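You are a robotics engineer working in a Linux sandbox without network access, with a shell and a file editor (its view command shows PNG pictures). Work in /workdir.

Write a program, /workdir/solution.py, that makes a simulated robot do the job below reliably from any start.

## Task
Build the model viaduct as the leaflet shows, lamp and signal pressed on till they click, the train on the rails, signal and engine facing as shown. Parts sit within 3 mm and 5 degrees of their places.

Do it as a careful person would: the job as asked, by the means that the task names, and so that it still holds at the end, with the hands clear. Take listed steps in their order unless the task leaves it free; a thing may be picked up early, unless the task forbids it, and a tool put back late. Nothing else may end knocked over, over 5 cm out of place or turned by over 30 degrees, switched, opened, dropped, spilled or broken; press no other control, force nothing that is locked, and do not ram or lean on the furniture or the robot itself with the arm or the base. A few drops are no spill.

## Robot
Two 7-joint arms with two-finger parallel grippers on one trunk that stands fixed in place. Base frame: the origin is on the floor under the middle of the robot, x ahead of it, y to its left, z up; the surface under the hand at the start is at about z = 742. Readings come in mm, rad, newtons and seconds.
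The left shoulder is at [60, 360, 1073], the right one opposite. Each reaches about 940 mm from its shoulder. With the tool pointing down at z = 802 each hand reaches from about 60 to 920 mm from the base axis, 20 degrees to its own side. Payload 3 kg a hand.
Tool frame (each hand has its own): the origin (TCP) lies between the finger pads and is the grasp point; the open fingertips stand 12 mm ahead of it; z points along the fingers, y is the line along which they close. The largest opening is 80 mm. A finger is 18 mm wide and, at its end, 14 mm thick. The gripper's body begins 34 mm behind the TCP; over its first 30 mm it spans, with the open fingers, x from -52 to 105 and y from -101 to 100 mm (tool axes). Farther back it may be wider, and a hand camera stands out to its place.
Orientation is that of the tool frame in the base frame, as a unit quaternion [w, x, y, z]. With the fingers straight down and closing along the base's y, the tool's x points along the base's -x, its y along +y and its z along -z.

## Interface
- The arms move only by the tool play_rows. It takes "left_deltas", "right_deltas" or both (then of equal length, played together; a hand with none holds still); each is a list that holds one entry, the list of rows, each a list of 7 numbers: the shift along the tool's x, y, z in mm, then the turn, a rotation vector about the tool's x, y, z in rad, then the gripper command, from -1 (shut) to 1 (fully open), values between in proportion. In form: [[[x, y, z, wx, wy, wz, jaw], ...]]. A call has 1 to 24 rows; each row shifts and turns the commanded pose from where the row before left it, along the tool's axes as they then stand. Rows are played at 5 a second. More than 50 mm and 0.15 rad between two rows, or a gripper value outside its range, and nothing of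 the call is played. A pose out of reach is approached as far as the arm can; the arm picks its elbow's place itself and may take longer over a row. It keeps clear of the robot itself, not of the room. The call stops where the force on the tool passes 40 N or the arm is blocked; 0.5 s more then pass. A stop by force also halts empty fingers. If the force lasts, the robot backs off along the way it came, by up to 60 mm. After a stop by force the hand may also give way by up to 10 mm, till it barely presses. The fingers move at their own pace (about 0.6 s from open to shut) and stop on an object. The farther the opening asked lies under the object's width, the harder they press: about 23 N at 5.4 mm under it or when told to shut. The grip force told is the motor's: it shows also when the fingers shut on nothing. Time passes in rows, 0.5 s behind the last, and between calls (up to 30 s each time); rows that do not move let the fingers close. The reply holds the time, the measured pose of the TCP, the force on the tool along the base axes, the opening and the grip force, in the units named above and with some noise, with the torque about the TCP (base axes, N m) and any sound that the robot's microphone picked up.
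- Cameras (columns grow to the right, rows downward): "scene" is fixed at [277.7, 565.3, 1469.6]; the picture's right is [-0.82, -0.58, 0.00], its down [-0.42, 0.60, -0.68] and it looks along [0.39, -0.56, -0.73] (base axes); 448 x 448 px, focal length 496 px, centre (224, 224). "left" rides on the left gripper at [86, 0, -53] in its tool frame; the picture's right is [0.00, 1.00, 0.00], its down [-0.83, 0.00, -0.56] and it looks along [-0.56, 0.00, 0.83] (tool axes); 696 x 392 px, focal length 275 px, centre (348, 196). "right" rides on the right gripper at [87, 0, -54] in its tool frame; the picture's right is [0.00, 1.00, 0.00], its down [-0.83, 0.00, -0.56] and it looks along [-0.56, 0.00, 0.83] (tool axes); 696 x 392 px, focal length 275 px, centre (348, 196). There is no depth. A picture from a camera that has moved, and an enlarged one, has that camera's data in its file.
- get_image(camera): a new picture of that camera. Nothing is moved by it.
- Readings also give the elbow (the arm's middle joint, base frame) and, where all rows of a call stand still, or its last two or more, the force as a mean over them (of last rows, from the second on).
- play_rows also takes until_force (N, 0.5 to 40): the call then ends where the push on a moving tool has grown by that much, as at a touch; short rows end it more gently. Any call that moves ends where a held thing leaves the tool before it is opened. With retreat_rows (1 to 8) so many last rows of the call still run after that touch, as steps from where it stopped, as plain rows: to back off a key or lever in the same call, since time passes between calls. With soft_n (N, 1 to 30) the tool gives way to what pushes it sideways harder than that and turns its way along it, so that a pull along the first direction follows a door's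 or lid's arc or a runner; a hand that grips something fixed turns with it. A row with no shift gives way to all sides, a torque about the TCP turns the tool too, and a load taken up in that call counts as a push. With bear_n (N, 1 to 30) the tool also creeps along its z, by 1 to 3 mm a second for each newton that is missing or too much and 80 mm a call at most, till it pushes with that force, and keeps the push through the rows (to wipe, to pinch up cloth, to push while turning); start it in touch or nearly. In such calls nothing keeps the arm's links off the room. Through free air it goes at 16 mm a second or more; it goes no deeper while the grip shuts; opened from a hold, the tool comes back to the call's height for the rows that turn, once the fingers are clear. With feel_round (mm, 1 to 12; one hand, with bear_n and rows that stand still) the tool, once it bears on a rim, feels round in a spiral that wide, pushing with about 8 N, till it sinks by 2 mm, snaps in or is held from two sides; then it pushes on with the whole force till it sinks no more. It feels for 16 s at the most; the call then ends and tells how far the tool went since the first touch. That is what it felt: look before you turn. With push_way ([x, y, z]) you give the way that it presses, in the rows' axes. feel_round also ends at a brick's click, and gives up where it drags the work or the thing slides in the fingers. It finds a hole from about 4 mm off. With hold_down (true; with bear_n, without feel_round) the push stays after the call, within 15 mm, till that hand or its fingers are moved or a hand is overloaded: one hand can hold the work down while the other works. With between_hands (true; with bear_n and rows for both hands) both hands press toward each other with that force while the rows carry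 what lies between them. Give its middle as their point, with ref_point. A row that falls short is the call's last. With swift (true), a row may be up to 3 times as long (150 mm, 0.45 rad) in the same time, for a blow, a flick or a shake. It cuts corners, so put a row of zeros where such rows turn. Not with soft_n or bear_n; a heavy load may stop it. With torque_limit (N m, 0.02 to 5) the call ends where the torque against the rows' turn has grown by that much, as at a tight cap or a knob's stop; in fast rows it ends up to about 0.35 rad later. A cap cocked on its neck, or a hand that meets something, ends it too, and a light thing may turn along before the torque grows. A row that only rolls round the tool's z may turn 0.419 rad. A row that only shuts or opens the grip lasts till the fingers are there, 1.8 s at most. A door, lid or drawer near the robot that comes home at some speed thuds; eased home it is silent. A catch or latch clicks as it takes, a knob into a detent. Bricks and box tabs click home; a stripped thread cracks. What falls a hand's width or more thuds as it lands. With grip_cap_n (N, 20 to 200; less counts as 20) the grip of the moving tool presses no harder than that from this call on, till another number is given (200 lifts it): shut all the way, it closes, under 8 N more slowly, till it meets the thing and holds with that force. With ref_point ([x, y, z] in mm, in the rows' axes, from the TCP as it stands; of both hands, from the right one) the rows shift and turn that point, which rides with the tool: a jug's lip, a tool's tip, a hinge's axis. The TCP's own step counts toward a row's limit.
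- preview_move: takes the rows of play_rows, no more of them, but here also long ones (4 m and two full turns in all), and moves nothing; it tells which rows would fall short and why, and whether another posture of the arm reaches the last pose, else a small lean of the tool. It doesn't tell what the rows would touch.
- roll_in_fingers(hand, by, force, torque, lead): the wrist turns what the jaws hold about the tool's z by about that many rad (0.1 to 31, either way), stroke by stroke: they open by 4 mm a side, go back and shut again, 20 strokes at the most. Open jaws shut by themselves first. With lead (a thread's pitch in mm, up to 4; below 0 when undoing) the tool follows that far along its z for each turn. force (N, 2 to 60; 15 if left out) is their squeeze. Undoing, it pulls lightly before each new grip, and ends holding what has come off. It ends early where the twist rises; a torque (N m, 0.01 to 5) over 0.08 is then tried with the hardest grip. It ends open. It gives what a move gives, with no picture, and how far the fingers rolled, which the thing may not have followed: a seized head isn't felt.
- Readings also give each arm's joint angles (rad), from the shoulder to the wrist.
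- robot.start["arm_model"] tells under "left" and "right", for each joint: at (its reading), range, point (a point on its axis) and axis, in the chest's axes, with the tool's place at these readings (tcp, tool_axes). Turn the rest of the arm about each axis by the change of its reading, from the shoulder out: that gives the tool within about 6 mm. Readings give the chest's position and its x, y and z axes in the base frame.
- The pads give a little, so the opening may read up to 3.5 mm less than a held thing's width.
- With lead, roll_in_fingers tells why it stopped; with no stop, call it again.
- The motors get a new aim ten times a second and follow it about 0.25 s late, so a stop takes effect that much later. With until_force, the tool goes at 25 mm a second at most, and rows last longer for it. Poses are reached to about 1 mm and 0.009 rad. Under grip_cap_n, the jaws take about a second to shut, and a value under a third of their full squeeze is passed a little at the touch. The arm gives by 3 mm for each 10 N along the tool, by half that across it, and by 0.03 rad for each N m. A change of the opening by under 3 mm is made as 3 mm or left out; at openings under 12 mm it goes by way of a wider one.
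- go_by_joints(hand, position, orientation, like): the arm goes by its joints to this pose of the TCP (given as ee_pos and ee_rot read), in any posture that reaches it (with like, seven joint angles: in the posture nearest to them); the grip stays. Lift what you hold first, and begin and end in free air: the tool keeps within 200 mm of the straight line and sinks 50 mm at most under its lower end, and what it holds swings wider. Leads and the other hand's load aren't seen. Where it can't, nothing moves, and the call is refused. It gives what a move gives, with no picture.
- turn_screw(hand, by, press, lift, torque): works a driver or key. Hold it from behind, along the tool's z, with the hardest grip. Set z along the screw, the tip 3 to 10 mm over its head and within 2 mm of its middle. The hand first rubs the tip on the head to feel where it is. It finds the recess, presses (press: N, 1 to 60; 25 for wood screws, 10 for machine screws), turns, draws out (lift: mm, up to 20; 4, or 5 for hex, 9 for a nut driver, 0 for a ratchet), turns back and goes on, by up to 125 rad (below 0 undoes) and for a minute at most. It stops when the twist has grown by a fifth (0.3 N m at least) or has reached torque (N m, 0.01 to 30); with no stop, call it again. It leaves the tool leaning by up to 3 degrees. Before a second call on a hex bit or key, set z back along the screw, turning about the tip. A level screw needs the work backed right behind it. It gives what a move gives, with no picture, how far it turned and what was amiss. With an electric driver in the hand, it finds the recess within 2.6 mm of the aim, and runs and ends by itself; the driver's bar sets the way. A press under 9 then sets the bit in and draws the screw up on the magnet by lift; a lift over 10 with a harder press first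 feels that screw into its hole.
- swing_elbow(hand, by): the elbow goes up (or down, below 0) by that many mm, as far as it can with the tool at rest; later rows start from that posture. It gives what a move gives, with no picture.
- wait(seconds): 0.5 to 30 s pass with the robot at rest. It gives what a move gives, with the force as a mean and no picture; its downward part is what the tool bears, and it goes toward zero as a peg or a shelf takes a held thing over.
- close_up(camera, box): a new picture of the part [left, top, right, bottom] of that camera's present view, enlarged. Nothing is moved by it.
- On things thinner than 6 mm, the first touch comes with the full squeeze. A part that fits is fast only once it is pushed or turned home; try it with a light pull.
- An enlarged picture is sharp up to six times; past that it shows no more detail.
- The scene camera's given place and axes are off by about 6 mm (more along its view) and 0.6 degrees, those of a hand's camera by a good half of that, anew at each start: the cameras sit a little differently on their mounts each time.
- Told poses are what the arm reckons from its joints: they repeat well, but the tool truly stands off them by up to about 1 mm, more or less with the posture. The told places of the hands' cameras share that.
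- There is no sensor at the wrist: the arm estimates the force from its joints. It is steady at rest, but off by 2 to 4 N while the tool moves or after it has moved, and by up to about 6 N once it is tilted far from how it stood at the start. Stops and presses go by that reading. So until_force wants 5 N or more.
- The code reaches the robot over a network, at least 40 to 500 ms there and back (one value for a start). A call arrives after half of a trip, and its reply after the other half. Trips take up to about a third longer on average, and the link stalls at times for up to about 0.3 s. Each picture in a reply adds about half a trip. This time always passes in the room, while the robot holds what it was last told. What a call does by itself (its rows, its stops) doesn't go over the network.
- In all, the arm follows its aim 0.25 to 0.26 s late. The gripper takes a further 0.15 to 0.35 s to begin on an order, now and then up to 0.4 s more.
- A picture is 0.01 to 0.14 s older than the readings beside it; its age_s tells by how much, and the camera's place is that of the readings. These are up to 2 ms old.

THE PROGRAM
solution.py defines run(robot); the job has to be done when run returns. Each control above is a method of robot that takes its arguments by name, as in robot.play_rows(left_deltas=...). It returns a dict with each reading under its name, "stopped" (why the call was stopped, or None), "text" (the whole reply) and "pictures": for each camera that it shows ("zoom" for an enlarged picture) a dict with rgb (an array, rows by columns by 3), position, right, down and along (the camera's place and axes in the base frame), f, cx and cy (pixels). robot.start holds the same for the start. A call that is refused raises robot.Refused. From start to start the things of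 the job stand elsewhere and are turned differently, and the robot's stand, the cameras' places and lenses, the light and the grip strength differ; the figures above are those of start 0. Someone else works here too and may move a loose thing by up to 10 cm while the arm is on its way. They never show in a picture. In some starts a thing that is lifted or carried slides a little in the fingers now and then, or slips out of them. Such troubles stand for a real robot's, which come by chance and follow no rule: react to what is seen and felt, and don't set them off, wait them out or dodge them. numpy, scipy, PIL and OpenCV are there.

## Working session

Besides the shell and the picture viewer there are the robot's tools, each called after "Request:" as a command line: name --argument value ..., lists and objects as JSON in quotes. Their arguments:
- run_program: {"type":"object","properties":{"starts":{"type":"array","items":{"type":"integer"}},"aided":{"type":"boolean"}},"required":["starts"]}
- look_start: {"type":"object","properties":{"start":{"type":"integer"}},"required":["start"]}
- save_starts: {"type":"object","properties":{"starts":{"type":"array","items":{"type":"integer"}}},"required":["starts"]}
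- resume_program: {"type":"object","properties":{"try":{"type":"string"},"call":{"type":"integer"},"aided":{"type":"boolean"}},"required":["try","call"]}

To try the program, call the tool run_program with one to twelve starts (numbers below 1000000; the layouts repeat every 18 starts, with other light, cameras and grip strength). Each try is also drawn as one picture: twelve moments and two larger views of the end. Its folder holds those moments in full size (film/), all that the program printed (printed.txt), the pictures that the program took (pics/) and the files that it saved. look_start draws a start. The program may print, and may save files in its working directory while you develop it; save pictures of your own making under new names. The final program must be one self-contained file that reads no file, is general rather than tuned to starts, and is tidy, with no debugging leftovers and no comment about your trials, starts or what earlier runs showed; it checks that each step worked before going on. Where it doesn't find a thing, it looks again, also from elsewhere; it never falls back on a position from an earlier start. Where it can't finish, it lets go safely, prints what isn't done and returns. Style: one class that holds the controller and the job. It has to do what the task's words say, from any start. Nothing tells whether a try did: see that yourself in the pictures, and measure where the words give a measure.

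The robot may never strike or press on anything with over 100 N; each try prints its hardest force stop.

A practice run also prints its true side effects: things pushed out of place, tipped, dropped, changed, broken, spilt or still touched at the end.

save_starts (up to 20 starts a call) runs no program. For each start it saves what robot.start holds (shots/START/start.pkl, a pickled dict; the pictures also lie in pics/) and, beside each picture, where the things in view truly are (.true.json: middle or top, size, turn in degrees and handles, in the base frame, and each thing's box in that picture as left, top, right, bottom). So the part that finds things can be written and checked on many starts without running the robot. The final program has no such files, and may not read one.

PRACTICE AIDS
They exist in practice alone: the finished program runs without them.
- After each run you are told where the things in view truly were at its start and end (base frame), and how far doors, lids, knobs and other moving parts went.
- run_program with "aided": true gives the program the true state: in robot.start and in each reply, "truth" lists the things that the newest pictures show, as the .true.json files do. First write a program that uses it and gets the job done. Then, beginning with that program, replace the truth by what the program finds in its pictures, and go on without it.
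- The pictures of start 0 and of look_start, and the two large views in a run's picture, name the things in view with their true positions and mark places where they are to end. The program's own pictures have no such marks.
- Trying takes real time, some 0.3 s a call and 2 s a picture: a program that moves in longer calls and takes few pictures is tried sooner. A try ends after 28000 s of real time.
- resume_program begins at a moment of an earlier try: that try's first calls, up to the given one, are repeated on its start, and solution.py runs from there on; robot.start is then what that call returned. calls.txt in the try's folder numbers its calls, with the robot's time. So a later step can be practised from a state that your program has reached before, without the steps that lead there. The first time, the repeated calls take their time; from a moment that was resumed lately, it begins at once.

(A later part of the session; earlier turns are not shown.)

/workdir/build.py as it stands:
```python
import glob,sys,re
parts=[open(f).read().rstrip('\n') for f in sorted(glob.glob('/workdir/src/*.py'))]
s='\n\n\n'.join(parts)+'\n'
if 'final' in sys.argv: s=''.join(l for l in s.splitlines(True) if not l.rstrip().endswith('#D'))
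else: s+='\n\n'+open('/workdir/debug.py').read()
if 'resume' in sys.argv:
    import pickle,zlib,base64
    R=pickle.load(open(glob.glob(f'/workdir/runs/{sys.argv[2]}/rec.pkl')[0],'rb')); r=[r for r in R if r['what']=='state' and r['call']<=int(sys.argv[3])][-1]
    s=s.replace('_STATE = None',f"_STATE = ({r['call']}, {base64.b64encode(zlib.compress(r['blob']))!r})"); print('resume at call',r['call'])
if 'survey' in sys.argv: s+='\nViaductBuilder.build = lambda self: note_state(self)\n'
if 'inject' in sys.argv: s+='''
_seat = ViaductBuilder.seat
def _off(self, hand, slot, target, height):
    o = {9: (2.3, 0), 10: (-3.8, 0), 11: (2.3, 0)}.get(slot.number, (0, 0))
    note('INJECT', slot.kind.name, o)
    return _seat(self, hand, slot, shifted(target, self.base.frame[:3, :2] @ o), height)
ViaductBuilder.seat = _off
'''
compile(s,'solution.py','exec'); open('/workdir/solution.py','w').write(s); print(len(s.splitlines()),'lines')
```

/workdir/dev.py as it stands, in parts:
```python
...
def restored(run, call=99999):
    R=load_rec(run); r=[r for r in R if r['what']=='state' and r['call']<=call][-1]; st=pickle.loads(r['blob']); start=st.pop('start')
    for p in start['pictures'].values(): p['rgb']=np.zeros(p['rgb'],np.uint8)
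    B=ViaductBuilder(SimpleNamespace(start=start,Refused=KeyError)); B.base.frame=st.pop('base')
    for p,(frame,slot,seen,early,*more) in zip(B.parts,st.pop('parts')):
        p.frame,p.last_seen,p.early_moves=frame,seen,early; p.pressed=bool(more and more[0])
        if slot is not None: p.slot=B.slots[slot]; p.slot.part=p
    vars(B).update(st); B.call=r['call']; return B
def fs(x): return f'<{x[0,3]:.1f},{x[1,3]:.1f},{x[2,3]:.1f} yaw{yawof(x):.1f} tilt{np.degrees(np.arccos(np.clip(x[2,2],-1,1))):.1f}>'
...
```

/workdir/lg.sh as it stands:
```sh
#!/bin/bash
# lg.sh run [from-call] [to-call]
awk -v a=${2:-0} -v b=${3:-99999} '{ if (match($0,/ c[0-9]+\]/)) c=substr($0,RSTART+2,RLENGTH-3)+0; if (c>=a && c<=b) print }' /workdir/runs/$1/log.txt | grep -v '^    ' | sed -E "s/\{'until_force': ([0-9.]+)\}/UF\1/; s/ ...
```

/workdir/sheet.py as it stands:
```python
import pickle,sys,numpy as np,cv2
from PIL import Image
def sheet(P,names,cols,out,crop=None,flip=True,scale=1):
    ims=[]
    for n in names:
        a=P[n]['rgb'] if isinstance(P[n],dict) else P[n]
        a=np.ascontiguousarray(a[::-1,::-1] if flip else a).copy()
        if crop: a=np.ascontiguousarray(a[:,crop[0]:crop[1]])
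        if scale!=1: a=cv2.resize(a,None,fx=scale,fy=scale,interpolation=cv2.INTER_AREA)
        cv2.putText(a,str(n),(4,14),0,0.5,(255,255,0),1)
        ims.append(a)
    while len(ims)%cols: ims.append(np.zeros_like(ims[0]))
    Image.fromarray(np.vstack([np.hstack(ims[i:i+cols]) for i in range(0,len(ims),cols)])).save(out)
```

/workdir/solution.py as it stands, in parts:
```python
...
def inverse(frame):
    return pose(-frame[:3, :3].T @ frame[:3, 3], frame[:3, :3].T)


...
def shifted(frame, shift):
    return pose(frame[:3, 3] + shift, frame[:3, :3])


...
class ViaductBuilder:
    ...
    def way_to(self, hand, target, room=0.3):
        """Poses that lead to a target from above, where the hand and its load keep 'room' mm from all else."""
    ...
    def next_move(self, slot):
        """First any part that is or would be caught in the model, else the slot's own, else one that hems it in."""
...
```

```bash
cd /workdir && export OMP_NUM_THREADS=1 OPENBLAS_NUM_THREADS=1 && cat > lint.py <<'EOF'
import ast, symtable, builtins, re
s=open('solution.py').read(); top=symtable.symtable(s,'s','exec')
defined={x.get_name() for x in top.get_symbols() if x.is_assigned() or x.is_imported() or x.is_namespace()}
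used=set()
def walk(t):
    for x in t.get_symbols():
        if x.is_referenced() and (x.is_global() or t is top):
            used.add(x.get_name())
            if x.get_name() not in defined and not hasattr(builtins,x.get_name()): print('undefined',x.get_name(),'in',t.get_name())
        if t.get_type()=='function' and x.is_local() and not x.is_referenced() and x.get_name() not in('_','self','.0'):
            if not any(x.get_name() in [y.get_name() for y in c.get_symbols() if y.is_free()] for c in t.get_children()): print('unused local',x.get_name(),'in',t.get_name())
    for c in t.get_children(): walk(c)
walk(top); print('unused globals',defined-used)
cls=[n for n in ast.parse(s).body if isinstance(n,ast.ClassDef)][0]; meths={n.name for n in cls.body if isinstance(n,ast.FunctionDef)}
attrs=set(re.findall(r'self\.(\w+)',s)); setat={n.attr for n in ast.walk(cls) if isinstance(n,ast.Attribute) and isinstance(n.ctx,ast.Store)}
print('unused methods',meths-attrs,'unknown attrs',attrs-meths-setat)
EOF
python lint.py; cat > t_same.py <<'EOF'
from dev import *
import hashlib
out=[]
for run,calls in (('034_start62',(50,200,330,700,722)),('033_start58',(50,150,300,380)),('032_start51',(150,250))):
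    for c in calls:
        B=restored(run,c); slot=next((s for s in B.slots if not s.part),None)
        try:
            p=B.next_move(slot); hand=p.hand
            B.load[hand]=SimpleNamespace(part=p.part,width=p.grasp.width,opening=p.grasp.opening,offset=inverse(p.grasp.frame)); B.aim[hand]=shifted(p.part.frame@p.grasp.frame,25*Z); p.part.frame=None
            w=B.way_to(hand,shifted(p.end@p.grasp.frame,40*Z))
            print(run,c,p.part.kind.name,round(p.cost,4),fs(p.end),w and (len(w),round(float(np.sum(w)),3)))
        except RuntimeError as e: print(run,c,e)
EOF
(SRC=src_pre python t_same.py > o1.txt 2>&1 &); python t_same.py > o2.txt 2>&1; sleep 15; diff o1.txt o2.txt && cat o2.txt
```

```text
unused local paint in solid
unused local top in solid
unused local length in block
unused local width in block
unused local at in block
unused local at in lathe
unused local angles in lathe
unused local zs in plate
unused local paint in plate
unused local top in plate
unused local x0 in plate
unused local x1 in plate
unused local field in gathered
unused local moved in gathered
unused local x0 in arch_solids
unused local z0 in arch_solids
unused local x1 in arch_solids
unused local z1 in arch_solids
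unused local rim in wheels
unused local gap in finger_solids
unused local grown in finger_solids
unused local sections in finger_solids
unused local side in finger_solids
unused local half in finger_solids
unused local levels in finger_solids
unused local form in trace_all
unused local frame in trace_all
unused local others in trace_all
unused local reach in trace_all
unused local width in trace_all
unused local known in find_strangers
unused local covered in better_match
unused local reaches in calibrate
unused local sighting in calibrate
unused local facing in pinches_of
unused local near in pinches_of
unused local reach in pinches_of
unused local spot in stages_at
unused local cloud in stages_at
unused local step in way_over
unused local skin in best_bends
unused local relief in best_bends
unused local rotation in meeting_pose
unused local middle in meeting_pose
unused local chest in __init__
unused local but in things
unused local kind in loose
unused local jaw in deltas
unused local swing in sweep
unused local near in sweep
unused local far in sweep
unused local large in find_lost
unused local swing in look_closely
unused local right in free_spots
unused local left in free_spots
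unused local unfit in options
unused local makeshift in best_plan
unused local take in plan_hand_over
unused local takers in plan_hand_over
unused local part in last_slot_for
unused local grasp in put_away
unused local mishap in build
unused globals {'run'}
unused methods {'run', '__init__'} unknown attrs set()
034_start62 50 deck 9.9704 <404.0,-150.0,740.0 yaw-90.0 tilt0.0> (40, 46841.43)
034_start62 200 hut 2.9539 <641.0,-3.7,752.9 yaw91.7 tilt0.3> (22, 31934.584)
034_start62 330 track 4.2913 <686.6,-72.0,852.1 yaw92.0 tilt0.1> (28, 33295.922)
034_start62 700 signal 13.1131 <482.8,0.0,740.0 yaw0.0 tilt0.0> (1, 1292.542)
034_start62 722 parapet 12.8573 <429.0,-180.0,740.0 yaw0.0 tilt0.0> None
033_start58 50 deck 9.9824 <379.0,90.0,740.0 yaw90.0 tilt0.0> (34, 44169.025)
033_start58 150 pier 22.4332 <379.0,300.0,740.0 yaw-120.0 tilt0.0> (32, 53522.899)
033_start58 300 parapet 6.2917 <619.0,73.6,851.0 yaw92.0 tilt0.3> (34, 45141.357)
033_start58 380 lamp 1.5471 <624.0,-28.1,857.3 yaw92.6 tilt0.5> (17, 23059.775)
032_start51 150 hut 13.1611 <429.0,0.0,740.0 yaw0.0 tilt0.0> (23, 32791.031)
032_start51 250 there is no way to take the hut to its place
```

```bash
cd /workdir && python build.py && cp -r src src_035 && cat > chk.sh <<'EOF'
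#!/bin/bash
for r in runs/$1_*; do b=$(basename $r); echo -n "$b: "; W=200 ./lg.sh $b | awk '/PLAN/{k=$3} /landed/{if (k!=o) printf "| %s ", substr(k,1,3); o=k; printf "%.1f ", $3} /pressed/{printf "(%s) ", $3}'; echo; W=150 ./lg.sh $b | grep -E 'MISHAP|leant|Error|passed|closely'; done
EOF
chmod +x chk.sh
```

```text
2621 lines
```

Request:
run_program --starts '[62,63,64,65,66,67,68]'

```text
start 62: the program ran to its end; ended at 1152 s after 559 calls; force stops 0; side effects: none; picture: runs/035_start62/film.png
truly, at the start (base frame, mm): scenic river base middle [687.0, -72.0, 750.0], turned -88.0 degrees; tall brick abutment middle [826.0, 270.0, 789.0], turned -125.0 degrees; brick pier middle [784.0, 175.0, 771.0], turned -43.0 degrees; long brick parapet middle [692.0, -307.0, 751.0], turned -112.0 degrees; tall brick abutment middle [697.0, 125.0, 789.0], turned 70.0 degrees; brick pier middle [746.0, 247.0, 771.0], turned 59.0 degrees; long brick parapet middle [853.0, -358.0, 751.0], turned -178.0 degrees; brick arch middle [574.0, 259.0, 762.0], turned -84.0 degrees; brick arch middle [516.0, 165.0, 761.0], turned 147.0 degrees; brick arch middle [655.0, 220.0, 762.0], turned -44.0 degrees; viaduct deck middle [572.0, -105.0, 753.0], turned 88.0 degrees; railway track middle [525.0, -355.0, 748.0], turned -113.0 degrees; model steam engine middle [802.0, -70.0, 762.0], turned 8.0 degrees; model coal wagon middle [770.0, -273.0, 756.0], turned 35.0 degrees; model lineside hut middle [635.0, 124.0, 757.0], turned 29.0 degrees; model lamp post middle [777.0, -406.0, 748.0], turned -75.0 degrees
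truly, at the end (base frame, mm): scenic river base middle [687.0, -72.0, 750.0], turned -88.0 degrees; tall brick abutment middle [685.0, 34.0, 799.0], turned 91.0 degrees; brick pier middle [689.0, -107.0, 781.0], turned -88.0 degrees; long brick parapet middle [667.0, -72.0, 860.0], turned -88.0 degrees; tall brick abutment middle [691.0, -178.0, 799.0], turned -88.0 degrees; brick pier middle [686.0, -37.0, 781.0], turned -88.0 degrees; long brick parapet middle [710.0, -71.0, 860.0], turned -88.0 degrees; brick arch middle [690.0, -142.0, 826.0], turned -89.0 degrees; brick arch middle [686.0, -2.0, 826.0], turned -88.0 degrees; brick arch middle [688.0, -72.0, 826.0], turned -88.0 degrees; viaduct deck middle [688.0, -71.0, 852.0], turned -88.0 degrees; railway track middle [689.0, -72.0, 858.0], turned -88.0 degrees; model steam engine middle [690.0, -107.0, 881.0], turned -88.0 degrees; model coal wagon middle [688.0, -36.0, 875.0], turned 91.0 degrees; model lineside hut middle [641.0, -4.0, 767.0], turned 91.0 degrees; model lamp post middle [707.0, 32.0, 881.0], turned 92.0 degrees

start 63: the program ran to its end; ended at 957 s after 472 calls; force stops 0; side effects: none; picture: runs/035_start63/film.png
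truly, at the start (base frame, mm): scenic river base middle [743.0, -65.0, 750.0], turned -90.0 degrees; tall brick abutment middle [885.0, 247.0, 789.0], turned 54.0 degrees; brick pier middle [768.0, 134.0, 771.0], turned -102.0 degrees; long brick parapet middle [674.0, -361.0, 751.0], turned 93.0 degrees; tall brick abutment middle [742.0, 210.0, 789.0], turned -154.0 degrees; brick pier middle [819.0, 213.0, 771.0], turned 159.0 degrees; long brick parapet middle [786.0, -406.0, 751.0], turned -173.0 degrees; brick arch middle [571.0, 251.0, 761.0], turned -9.0 degrees; brick arch middle [651.0, 156.0, 762.0], turned -31.0 degrees; brick arch middle [714.0, 294.0, 762.0], turned -169.0 degrees; viaduct deck middle [632.0, -43.0, 753.0], turned -93.0 degrees; railway track middle [618.0, -307.0, 748.0], turned -83.0 degrees; model steam engine middle [850.0, -169.0, 762.0], turned 113.0 degrees; model coal wagon middle [809.0, -256.0, 756.0], turned 173.0 degrees; model lineside hut middle [563.0, 105.0, 757.0], turned -111.0 degrees; model lamp post middle [734.0, -248.0, 748.0], turned -62.0 degrees
truly, at the end (base frame, mm): scenic river base middle [743.0, -65.0, 750.0], turned -90.0 degrees; tall brick abutment middle [743.0, -171.0, 799.0], turned -90.0 degrees; brick pier middle [743.0, -100.0, 781.0], turned -90.0 degrees; long brick parapet middle [766.0, -63.0, 860.0], turned 90.0 degrees; tall brick abutment middle [743.0, 41.0, 799.0], turned 90.0 degrees; brick pier middle [743.0, -30.0, 781.0], turned 90.0 degrees; long brick parapet middle [722.0, -64.0, 860.0], turned -90.0 degrees; brick arch middle [743.0, -134.0, 826.0], turned -90.0 degrees; brick arch middle [743.0, 6.0, 826.0], turned -90.0 degrees; brick arch middle [743.0, -65.0, 826.0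], turned 90.0 degrees; viaduct deck middle [744.0, -64.0, 852.0], turned -90.0 degrees; railway track middle [744.0, -63.0, 858.0], turned -90.0 degrees; model steam engine middle [744.0, -99.0, 881.0], turned -90.0 degrees; model coal wagon middle [744.0, -30.0, 875.0], turned 90.0 degrees; model lineside hut middle [699.0, 5.0, 767.0], turned -90.0 degrees; model lamp post middle [766.0, 39.0, 881.0], turned 90.0 degrees

start 64: the program ran to its end; ended at 2832 s after 723 calls; force stops 0; side effects: none; picture: runs/035_start64/film.png
truly, at the start (base frame, mm): scenic river base middle [787.0, -58.0, 750.0], turned 83.0 degrees; tall brick abutment middle [913.0, 294.0, 788.0], turned -153.0 degrees; brick pier middle [842.0, 252.0, 771.0], turned 14.0 degrees; long brick parapet middle [673.0, -385.0, 751.0], turned 93.0 degrees; tall brick abutment middle [789.0, 137.0, 789.0], turned 111.0 degrees; brick pier middle [753.0, 207.0, 771.0], turned -23.0 degrees; long brick parapet middle [700.0, -330.0, 751.0], turned -90.0 degrees; brick arch middle [560.0, 204.0, 761.0], turned 179.0 degrees; brick arch middle [705.0, 138.0, 762.0], turned -166.0 degrees; brick arch middle [741.0, 281.0, 762.0], turned 159.0 degrees; viaduct deck middle [632.0, -50.0, 753.0], turned -85.0 degrees; railway track middle [617.0, -327.0, 748.0], turned -87.0 degrees; model steam engine middle [829.0, -344.0, 762.0], turned 115.0 degrees; model coal wagon middle [760.0, -324.0, 756.0], turned 123.0 degrees; model lineside hut middle [659.0, 230.0, 757.0], turned 93.0 degrees; model lamp post middle [796.0, -260.0, 748.0], turned 90.0 degrees
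truly, at the end (base frame, mm): scenic river base middle [787.0, -58.0, 750.0], turned 83.0 degrees; tall brick abutment middle [774.0, -163.0, 799.0], turned -97.0 degrees; brick pier middle [791.0, -24.0, 781.0], turned 83.0 degrees; long brick parapet middle [673.0, -385.0, 751.0], turned 93.0 degrees; tall brick abutment middle [799.0, 47.0, 799.0], turned 83.0 degrees; brick pier middle [783.0, -93.0, 781.0], turned -97.0 degrees; long brick parapet middle [700.0, -330.0, 751.0], turned -90.0 degrees; brick arch middle [779.0, -127.0, 826.0], turned -97.0 degrees; brick arch middle [796.0, 11.0, 826.0], turned -97.0 degrees; brick arch middle [518.0, 180.0, 775.0], turned -180.0 degrees; viaduct deck middle [632.0, -50.0, 753.0], turned -85.0 degrees; railway track middle [617.0, -327.0, 748.0], turned -87.0 degrees; model steam engine middle [829.0, -344.0, 762.0], turned 115.0 degrees; model coal wagon middle [760.0, -324.0, 756.0], turned 123.0 degrees; model lineside hut middle [822.0, -133.0, 767.0], turned -97.0 degrees; model lamp post middle [796.0, -260.0, 748.0], turned 90.0 degrees
Gave up: the arch has shifted in the fingers. Not built in: arch, deck, track, parapet, parapet, lamp, signal, wagon, engine.

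start 65: the program ran to its end; ended at 1596 s after 649 calls; force stops 0; side effects: none; picture: runs/035_start65/film.png
truly, at the start (base frame, mm): scenic river base middle [685.0, 95.0, 750.0], turned -95.0 degrees; tall brick abutment middle [664.0, 299.0, 789.0], turned -167.0 degrees; brick pier middle [735.0, 304.0, 771.0], turned -170.0 degrees; long brick parapet middle [605.0, -68.0, 751.0], turned 0.0 degrees; tall brick abutment middle [803.0, 287.0, 789.0], turned -146.0 degrees; brick pier middle [768.0, 388.0, 771.0], turned -71.0 degrees; long brick parapet middle [639.0, -200.0, 751.0], turned -28.0 degrees; brick arch middle [511.0, 430.0, 762.0], turned 71.0 degrees; brick arch middle [572.0, 354.0, 762.0], turned 0.0 degrees; brick arch middle [680.0, 383.0, 762.0], turned -46.0 degrees; viaduct deck middle [563.0, 85.0, 753.0], turned -90.0 degrees; railway track middle [511.0, -192.0, 747.0], turned -101.0 degrees; model steam engine middle [808.0, -295.0, 761.0], turned -113.0 degrees; model coal wagon middle [803.0, -113.0, 756.0], turned -99.0 degrees; model lineside hut middle [796.0, -52.0, 757.0], turned -126.0 degrees; model lamp post middle [575.0, -106.0, 748.0], turned 118.0 degrees
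truly, at the end (base frame, mm): scenic river base middle [686.0, 94.0, 750.0], turned -95.0 degrees; tall brick abutment middle [677.0, -11.0, 799.0], turned -95.0 degrees; brick pier middle [683.0, 59.0, 781.0], turned 85.0 degrees; long brick parapet middle [666.0, 95.0, 860.0], turned 85.0 degrees; tall brick abutment middle [695.0, 200.0, 799.0], turned 85.0 degrees; brick pier middle [689.0, 129.0, 781.0], turned -95.0 degrees; long brick parapet middle [709.0, 91.0, 860.0], turned -95.0 degrees; brick arch middle [686.0, 94.0, 826.0], turned -95.0 degrees; brick arch middle [681.0, 24.0, 826.0], turned -95.0 degrees; viaduct deck middle [687.0, 93.0, 852.0], turned -95.0 degrees; railway track middle [687.0, 93.0, 858.0], turned -95.0 degrees; model steam engine middle [685.0, 56.0, 881.0], turned -95.0 degrees; model coal wagon middle [690.0, 128.0, 875.0], turned -95.0 degrees; model lineside hut middle [648.0, 167.0, 767.0], turned -95.0 degrees; model lamp post middle [717.0, 194.0, 881.0], turned 85.0 degrees; model railway signal middle [700.0, -7.0, 882.0], turned -95.0 degrees

start 66: the program ran to its end; ended at 1068 s after 500 calls; force stops 0; side effects: none; picture: runs/035_start66/film.png
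truly, at the start (base frame, mm): scenic river base middle [735.0, 5.0, 750.0], turned -90.0 degrees; tall brick abutment middle [515.0, 302.0, 755.0], turned 5.0 degrees; brick pier middle [750.0, 322.0, 771.0], turned -126.0 degrees; long brick parapet middle [665.0, -266.0, 751.0], turned -93.0 degrees; tall brick abutment middle [691.0, 185.0, 789.0], turned 136.0 degrees; brick pier middle [788.0, 253.0, 771.0], turned -101.0 degrees; long brick parapet middle [793.0, -234.0, 751.0], turned -4.0 degrees; brick arch middle [819.0, 184.0, 762.0], turned -5.0 degrees; brick arch middle [602.0, 208.0, 762.0], turned 126.0 degrees; brick arch middle [678.0, 273.0, 762.0], turned -96.0 degrees; viaduct deck middle [613.0, -16.0, 753.0], turned -94.0 degrees; railway track middle [608.0, -270.0, 748.0], turned -92.0 degrees; model steam engine middle [848.0, -162.0, 762.0], turned -47.0 degrees; model coal wagon middle [765.0, -371.0, 756.0], turned -103.0 degrees; model lineside hut middle [815.0, 337.0, 757.0], turned 94.0 degrees; model lamp post middle [830.0, -333.0, 748.0], turned 77.0 degrees
truly, at the end (base frame, mm): scenic river base middle [735.0, 5.0, 750.0], turned -90.0 degrees; tall brick abutment middle [737.0, -101.0, 799.0], turned -90.0 degrees; brick pier middle [736.0, 39.0, 781.0], turned 90.0 degrees; long brick parapet middle [757.0, 4.0, 860.0], turned -89.0 degrees; tall brick abutment middle [735.0, 110.0, 799.0], turned 90.0 degrees; brick pier middle [736.0, -31.0, 781.0], turned -90.0 degrees; long brick parapet middle [714.0, 4.0, 860.0], turned 91.0 degrees; brick arch middle [735.0, 74.0, 826.0], turned 91.0 degrees; brick arch middle [737.0, -66.0, 826.0], turned 90.0 degrees; brick arch middle [736.0, 4.0, 826.0], turned 90.0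 degrees; viaduct deck middle [736.0, 4.0, 852.0], turned -89.0 degrees; railway track middle [736.0, 4.0, 858.0], turned -89.0 degrees; model steam engine middle [736.0, -31.0, 881.0], turned -89.0 degrees; model coal wagon middle [736.0, 39.0, 875.0], turned -89.0 degrees; model lineside hut middle [691.0, 74.0, 767.0], turned 91.0 degrees; model lamp post middle [756.0, 107.0, 881.0], turned 90.0 degrees

start 67: the program ran to its end; ended at 2155 s after 799 calls; force stops 1, the hardest at 40 N; side effects: none; picture: runs/035_start67/film.png
truly, at the start (base frame, mm): scenic river base middle [642.0, 31.0, 750.0], turned -93.0 degrees; tall brick abutment middle [777.0, 396.0, 789.0], turned 108.0 degrees; brick pier middle [637.0, 399.0, 771.0], turned 79.0 degrees; long brick parapet middle [558.0, -230.0, 751.0], turned -89.0 degrees; tall brick abutment middle [769.0, 334.0, 789.0], turned 7.0 degrees; brick pier middle [719.0, 241.0, 771.0], turned -4.0 degrees; long brick parapet middle [657.0, -277.0, 751.0], turned -73.0 degrees; brick arch middle [517.0, 348.0, 762.0], turned -99.0 degrees; brick arch middle [593.0, 224.0, 762.0], turned 30.0 degrees; brick arch middle [622.0, 322.0, 762.0], turned -128.0 degrees; viaduct deck middle [520.0, 25.0, 753.0], turned -90.0 degrees; railway track middle [515.0, -216.0, 748.0], turned -90.0 degrees; model steam engine middle [752.0, 63.0, 762.0], turned 4.0 degrees; model coal wagon middle [804.0, -316.0, 755.0], turned 115.0 degrees; model lineside hut middle [691.0, 295.0, 757.0], turned 103.0 degrees; model lamp post middle [673.0, -149.0, 748.0], turned 133.0 degrees
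truly, at the end (base frame, mm): scenic river base middle [642.0, 31.0, 750.0], turned -93.0 degrees; tall brick abutment middle [648.0, 137.0, 799.0], turned 87.0 degrees; brick pier middle [644.0, 66.0, 781.0], turned -93.0 degrees; long brick parapet middle [619.0, 34.0, 860.0], turned -94.0 degrees; tall brick abutment middle [489.0, -39.0, 757.0], turned 96.0 degrees; brick pier middle [641.0, -4.0, 781.0], turned 87.0 degrees; long brick parapet middle [662.0, 30.0, 860.0], turned 86.0 degrees; brick arch middle [621.0, -117.0, 774.0], turned -102.0 degrees; brick arch middle [643.0, 31.0, 826.0], turned 87.0 degrees; viaduct deck middle [641.0, 32.0, 852.0], turned -94.0 degrees; railway track middle [641.0, 32.0, 858.0], turned -94.0 degrees; model steam engine middle [405.0, -241.0, 760.0], turned -90.0 degrees; model coal wagon middle [804.0, -316.0, 755.0], turned 115.0 degrees; model lineside hut middle [602.0, 104.0, 767.0], turned -93.0 degrees; model railway signal middle [532.0, -34.0, 747.0], turned -14.0 degrees; window core middle [518.0, -545.0, 753.0], turned -82.0 degrees
Gave up: the fingers met something on their way to the signal. Not built in: signal, wagon, engine.

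start 68: the program ran to its end; ended at 1344 s after 551 calls; force stops 0; side effects: none; picture: runs/035_start68/film.png
truly, at the start (base frame, mm): scenic river base middle [718.0, -115.0, 750.0], turned -91.0 degrees; tall brick abutment middle [880.0, 234.0, 789.0], turned -121.0 degrees; brick pier middle [608.0, 128.0, 771.0], turned 136.0 degrees; long brick parapet middle [670.0, -355.0, 751.0], turned -87.0 degrees; tall brick abutment middle [758.0, 177.0, 789.0], turned 5.0 degrees; brick pier middle [721.0, 70.0, 771.0], turned 146.0 degrees; long brick parapet middle [700.0, -380.0, 751.0], turned -90.0 degrees; brick arch middle [582.0, 208.0, 762.0], turned 54.0 degrees; brick arch middle [816.0, 106.0, 762.0], turned -83.0 degrees; brick arch middle [689.0, 150.0, 762.0], turned -48.0 degrees; viaduct deck middle [598.0, -111.0, 753.0], turned -87.0 degrees; railway track middle [577.0, -347.0, 748.0], turned 62.0 degrees; model steam engine middle [833.0, -79.0, 762.0], turned 9.0 degrees; model coal wagon middle [769.0, -436.0, 756.0], turned 122.0 degrees; model lineside hut middle [790.0, 238.0, 757.0], turned -46.0 degrees; model lamp post middle [773.0, -371.0, 748.0], turned -131.0 degrees
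truly, at the end (base frame, mm): scenic river base middle [718.0, -115.0, 750.0], turned -91.0 degrees; tall brick abutment middle [717.0, -221.0, 799.0], turned -91.0 degrees; brick pier middle [719.0, -80.0, 781.0], turned -91.0 degrees; long brick parapet middle [741.0, -115.0, 860.0], turned 90.0 degrees; tall brick abutment middle [720.0, -10.0, 799.0], turned 89.0 degrees; brick pier middle [718.0, -151.0, 781.0], turned 89.0 degrees; long brick parapet middle [698.0, -114.0, 860.0], turned 90.0 degrees; brick arch middle [720.0, -45.0, 826.0], turned 89.0 degrees; brick arch middle [719.0, -115.0, 826.0], turned -91.0 degrees; brick arch middle [718.0, -185.0, 826.0], turned -91.0 degrees; viaduct deck middle [719.0, -114.0, 852.0], turned -90.0 degrees; railway track middle [719.0, -115.0, 858.0], turned 90.0 degrees; model steam engine middle [719.0, -150.0, 881.0], turned -90.0 degrees; model coal wagon middle [720.0, -79.0, 875.0], turned -90.0 degrees; model lineside hut middle [675.0, -45.0, 767.0], turned 89.0 degrees; model lamp post middle [741.0, -11.0, 881.0], turned 90.0 degrees
```

```bash
cd /workdir && ./chk.sh 035 2>&1 | tail -80
```

```text
035_start62: | abu 0.4 0.5 | pie 0.3 0.9 | hut 2.1 7.7 8.0 6.5 6.5 1.3 | arc 0.5 0.2 0.3 | dec -0.3 | tra 0.5 2.9 0.5 | par 1.3 2.1 -0.7 -2.1 -0.3 -1.6 | lam 0.9 (True) | sig 2.8 (True) | wag -0.4 | eng -0.3 
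[c316] MISHAP the parapet does not keep still
[c363] MISHAP the parapet slipped out of the fingers
[c492] MISHAP the wagon slipped out of the fingers
035_start63: | abu -0.1 0.4 | pie 0.2 0.8 | hut 1.4 | arc -0.5 0.9 0.6 | dec 0.1 | tra 0.4 2.6 0.4 | par -0.2 2.2 -0.1 -0.5 2.3 -0.7 | lam 0.9 (True) | sig -0.1 (True) | wag 0.6 | eng -0.9 
035_start64: | abu 0.5 -0.4 | pie 0.2 0.3 | hut 0.3 | arc -0.5 0.0 4.2 5.7 -1.9 
[c173] MISHAP the hut is not where it was
[c270] MISHAP the arch does not sit right
[c285] closely arch [788. -61.3 825. ] 4 [0.0, 0.0, 0.25] <789.7,-28.6,789.4 yaw-95.8 tilt88.3>
[c302] closely arch [806.4 -2.1 866.2] 4 [0.0, 0.2] <809.2,-55.4,776.2 yaw37.4 tilt90.5>
[c309] closely arch [ 949.8 -184.9 760. ] 3 [0.0, 0.07] <946.3,-208.4,759.9 yaw91.8 tilt88.8>
[c352] closely arch [ 792.4 -120.7 865.8] 4 [0.0, 0.15] <784.8,-73.6,860.4 yaw80.6 tilt111.1>
[c363] closely arch [801.7 -67.6 864. ] 4 [0.0, 0.17] <788.1,-53.3,862.5 yaw-95.7 tilt111.6>
[c363] MISHAP the arch is nowhere to be seen
[c373] closely arch [788. -61.3 825. ] 4 [0.0, 0.0, 0.21] <790.0,-21.9,775.9 yaw21.8 tilt91.3>
[c391] closely arch [790.3 -49. 793.2] 4 [0.0, 0.22] <791.0,-21.9,773.7 yaw-107.1 tilt86.5>
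[c400] closely arch [804.2 -3. 866.1] 4 [0.0, 0.17] <793.3,-48.7,774.4 yaw175.4 tilt68.5>
[c445] closely arch [ 792.5 -115.6 865.9] 4 [0.0, 0.16] <786.9,-127.7,846.4 yaw82.4 tilt2.0>
[c454] closely arch [814.1 -56.2 775.9] 4 [0.0, 0.23] <830.8,-5.0,852.2 yaw89.2 tilt88.2>
[c454] MISHAP the arch is nowhere to be seen
[c464] closely arch [788. -61.3 825. ] 4 [0.0, 0.0, 0.32] <783.7,-75.3,788.7 yaw-94.6 tilt110.8>
[c467] MISHAP the arch is not where it was
[c477] closely arch [785.9 -56.7 781.6] 4 [0.0, 0.2] <790.0,-28.8,789.3 yaw-112.7 tilt88.9>
[c494] closely arch [ 926.1 -117.7 760. ] 3 [0.0, 0.08] <962.9,-107.0,759.7 yaw76.5 tilt90.6>
[c535] closely arch [807.2 37.4 866.2] 4 [0.0, 0.35] <793.9,-48.8,775.4 yaw177.7 tilt68.6>
[c541] MISHAP the arch is not where it was
[c551] closely arch [775.7 -45.2 782.7] 4 [0.0, 0.15] <809.8,-52.6,791.2 yaw-113.8 tilt89.5>
[c569] closely arch [ 787.8 -148.1 880.6] 4 [0.0, 0.12] <781.5,-144.8,876.1 yaw83.8 tilt68.6>
[c610] closely arch [813.3 53. 880.6] 4 [0.0, 0.1] <828.9,16.3,852.2 yaw-98.1 tilt22.9>
[c620] closely arch [898.7 347.6 792.5] 4 [0.0, 0.02] <850.2,348.6,773.2 yaw105.1 tilt89.7>
[c620] MISHAP the arch is nowhere to be seen
[c633] closely arch [775.7 -45.2 782.7] 4 [0.0, 0.17] <788.6,-97.5,826.8 yaw-96.2 tilt20.7>
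[c676] closely arch [ 761. -125.9 880.4] 4 [0.0, 0.26] <810.0,-52.2,775.2 yaw-95.1 tilt90.1>
[c676] MISHAP the arch is nowhere to be seen
[c686] closely arch [775.7 -45.2 782.7] 4 [0.0, 0.16] <789.9,-75.0,861.0 yaw87.4 tilt112.9>
[c703] closely arch [791.9 20.8 865.4] 3 [0.0, 0.32] <790.2,-28.9,789.0 yaw-98.0 tilt87.9>
[c715] MISHAP the arch has shifted in the fingers
035_start65: | abu 0.2 0.6 | pie -0.1 -0.2 | hut 4.6 -0.1 | arc -0.1 -0.1 -0.2 | dec -0.3 | tra -0.2 0.9 -0.8 | par -0.3 2.2 -0.5 -0.9 1.5 -0.8 | lam 1.8 (True) | sig 3.7 (True) | wag 1.5 | eng 0.1 
[c86] MISHAP the abutment slipped out of the fingers
[c267] MISHAP the track slipped out of the fingers
[c311] MISHAP the parapet slipped out of the fingers
[c329] MISHAP the fingers met something on their way to the parapet
[c543] MISHAP the engine slipped out of the fingers
[c561] closely engine [584.1 46.2 754.3] 4 [0.0, 0.48] <575.3,29.0,754.2 yaw-26.4 tilt90.0>
[c583] MISHAP the engine slipped out of the fingers
[c603] closely engine [387.7 49.2 753.8] 4 [0.0, 0.46] <372.3,61.9,753.5 yaw50.4 tilt91.5>
035_start66: | abu 1.0 0.2 | pie -0.1 -0.2 | hut 1.2 | arc 0.0 0.1 0.3 | dec 0.2 | tra -0.1 2.4 -0.2 | par 0.5 2.9 0.4 -0.1 2.7 -0.2 | lam 1.1 (True) | sig 1.4 (True) | wag -0.8 | eng 0.8 
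035_start67: | abu 1.5 1.3 | pie 0.4 0.0 | hut -0.4 | arc 0.1 -0.0 4.2 0.6 | dec 0.8 | tra -0.1 1.2 -0.5 | par 1.5 2.7 1.5 1.5 2.5 1.3 2.1 2.4 2.2 -0.3 | lam 0.4 (True) 
[c54] MISHAP the deck slipped out of the fingers
[c160] MISHAP the pier slipped out of the fingers
[c174] closely pier [639.9 -4.6 814.7] 4 [0.0, 0.59] <631.9,-1.7,770.7 yaw-105.1 tilt86.2>
[c220] MISHAP the pier slipped out of the fingers
[c239] closely pier [447.6 -95.5 771.3] 4 [0.0, 0.83] <450.7,-95.9,742.4 yaw63.1 tilt3.3>
[c252] MISHAP the pier slipped out of the fingers
[c263] closely pier [639.6 -4. 804.4] 4 [0.0, 0.0, 0.52] <638.6,-11.4,769.6 yaw-73.6 tilt93.6>
[c456] MISHAP the parapet slipped out of the fingers
[c470] closely lamp [616.9 30.5 764.3] 2 [0.0, 0.11] <571.5,82.0,742.2 yaw30.5 tilt1.3>
[c631] MISHAP the signal is not where it was
[c646] MISHAP the fingers met something on their way to the signal
[c664] closely signal [531.4 -31.9 747.3] 4 [0.0, 0.81] <528.3,-59.4,752.1 yaw-14.0 tilt97.2>
[c673] MISHAP the fingers met something on their way to the signal
[c690] closely signal [531.1 -31.9 747.3] 4 [0.0, 0.75] <528.4,-59.6,751.4 yaw-14.0 tilt97.1>
[c696] MISHAP the fingers met something on their way to the signal
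[c714] closely signal [531.2 -31.8 747.4] 4 [0.0, 0.76] <528.3,-59.5,751.9 yaw-14.0 tilt96.8>
[c722] MISHAP the fingers met something on their way to the signal
[c739] closely signal [531.2 -32. 747.5] 4 [0.0, 0.76] <528.3,-59.6,751.9 yaw-13.9 tilt97.3>
[c745] play r 10 UF7 t=1942 [530.8 -26.1 782.9] err [ 0.9 -0.7 -0. ] 0.30 F [-0.1, 1.8, -2.9] gap 60.10 el 1240 STOP5: the force on the tool passed it
[c746] MISHAP the fingers met something on their way to the signal
[c764] closely signal [531.2 -32.1 747.4] 4 [0.0, 0.73] <528.3,-59.2,751.5 yaw-14.3 tilt97.8>
[c771] MISHAP the fingers met something on their way to the signal
[c789] closely signal [531.2 -31.9 747.5] 4 [0.0, 0.75] <528.3,-59.7,752.1 yaw-14.0 tilt97.4>
[c796] MISHAP the fingers met something on their way to the signal
035_start68: | abu 0.6 1.0 | pie 0.6 0.6 | hut -0.1 | arc 1.1 0.6 -0.0 | dec 0.1 | tra 1.1 3.0 1.3 | par -2.8 -0.5 -2.6 0.6 2.6 0.8 | lam 1.1 (True) | sig 2.1 (True) | wag 0.1 | eng 0.7 
[c57] closely hut [708.1 293.4 753.9] 4 [0.0, 0.09] <694.6,295.9,766.2 yaw89.2 tilt139.0>
[c63] closely hut [932.9 288.2 757.3] 3 [0.0, 0.08] <897.7,261.6,765.3 yaw-33.1 tilt144.2>
[c255] MISHAP the arch is not where it was
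[c269] closely arch [848.2 59.9 763.1] 3 [0.0, 0.51] <847.6,59.3,742.7 yaw94.9 tilt0.4>
```

```bash
cd /workdir && ls runs | tail -20 && cat lg.sh && wc -l src/*.py
```

```text
032_start52
032_start54
032_start55
033_start51
033_start54
033_start56
033_start57
033_start58
033_start59
033_start60
034_start54
034_start61
034_start62
035_start62
035_start63
035_start64
035_start65
035_start66
035_start67
035_start68
#!/bin/bash
# lg.sh run [from-call] [to-call]
awk -v a=${2:-0} -v b=${3:-99999} '{ if (match($0,/ c[0-9]+\]/)) c=substr($0,RSTART+2,RLENGTH-3)+0; if (c>=a && c<=b) print }' /workdir/runs/$1/log.txt | grep -v '^    ' | sed -E "s/\{'until_force': ([0-9.]+)\}/UF\1/; s/stopped in row ([0-9]+) \((left|right) hand\)/STOP\1/; s/: the force on the tool changed.*as[a-z ]*//; s/^\[[0-9]+s /[/; s/ +/ /g" | cut -c1-${W:-200}
    85 src/00_head.py
   198 src/10_solids.py
   203 src/20_kit.py
   172 src/30_fit.py
   438 src/35_find.py
    55 src/40_arm.py
   354 src/50_grasp.py
  1039 src/60_job.py
  2544 total
```

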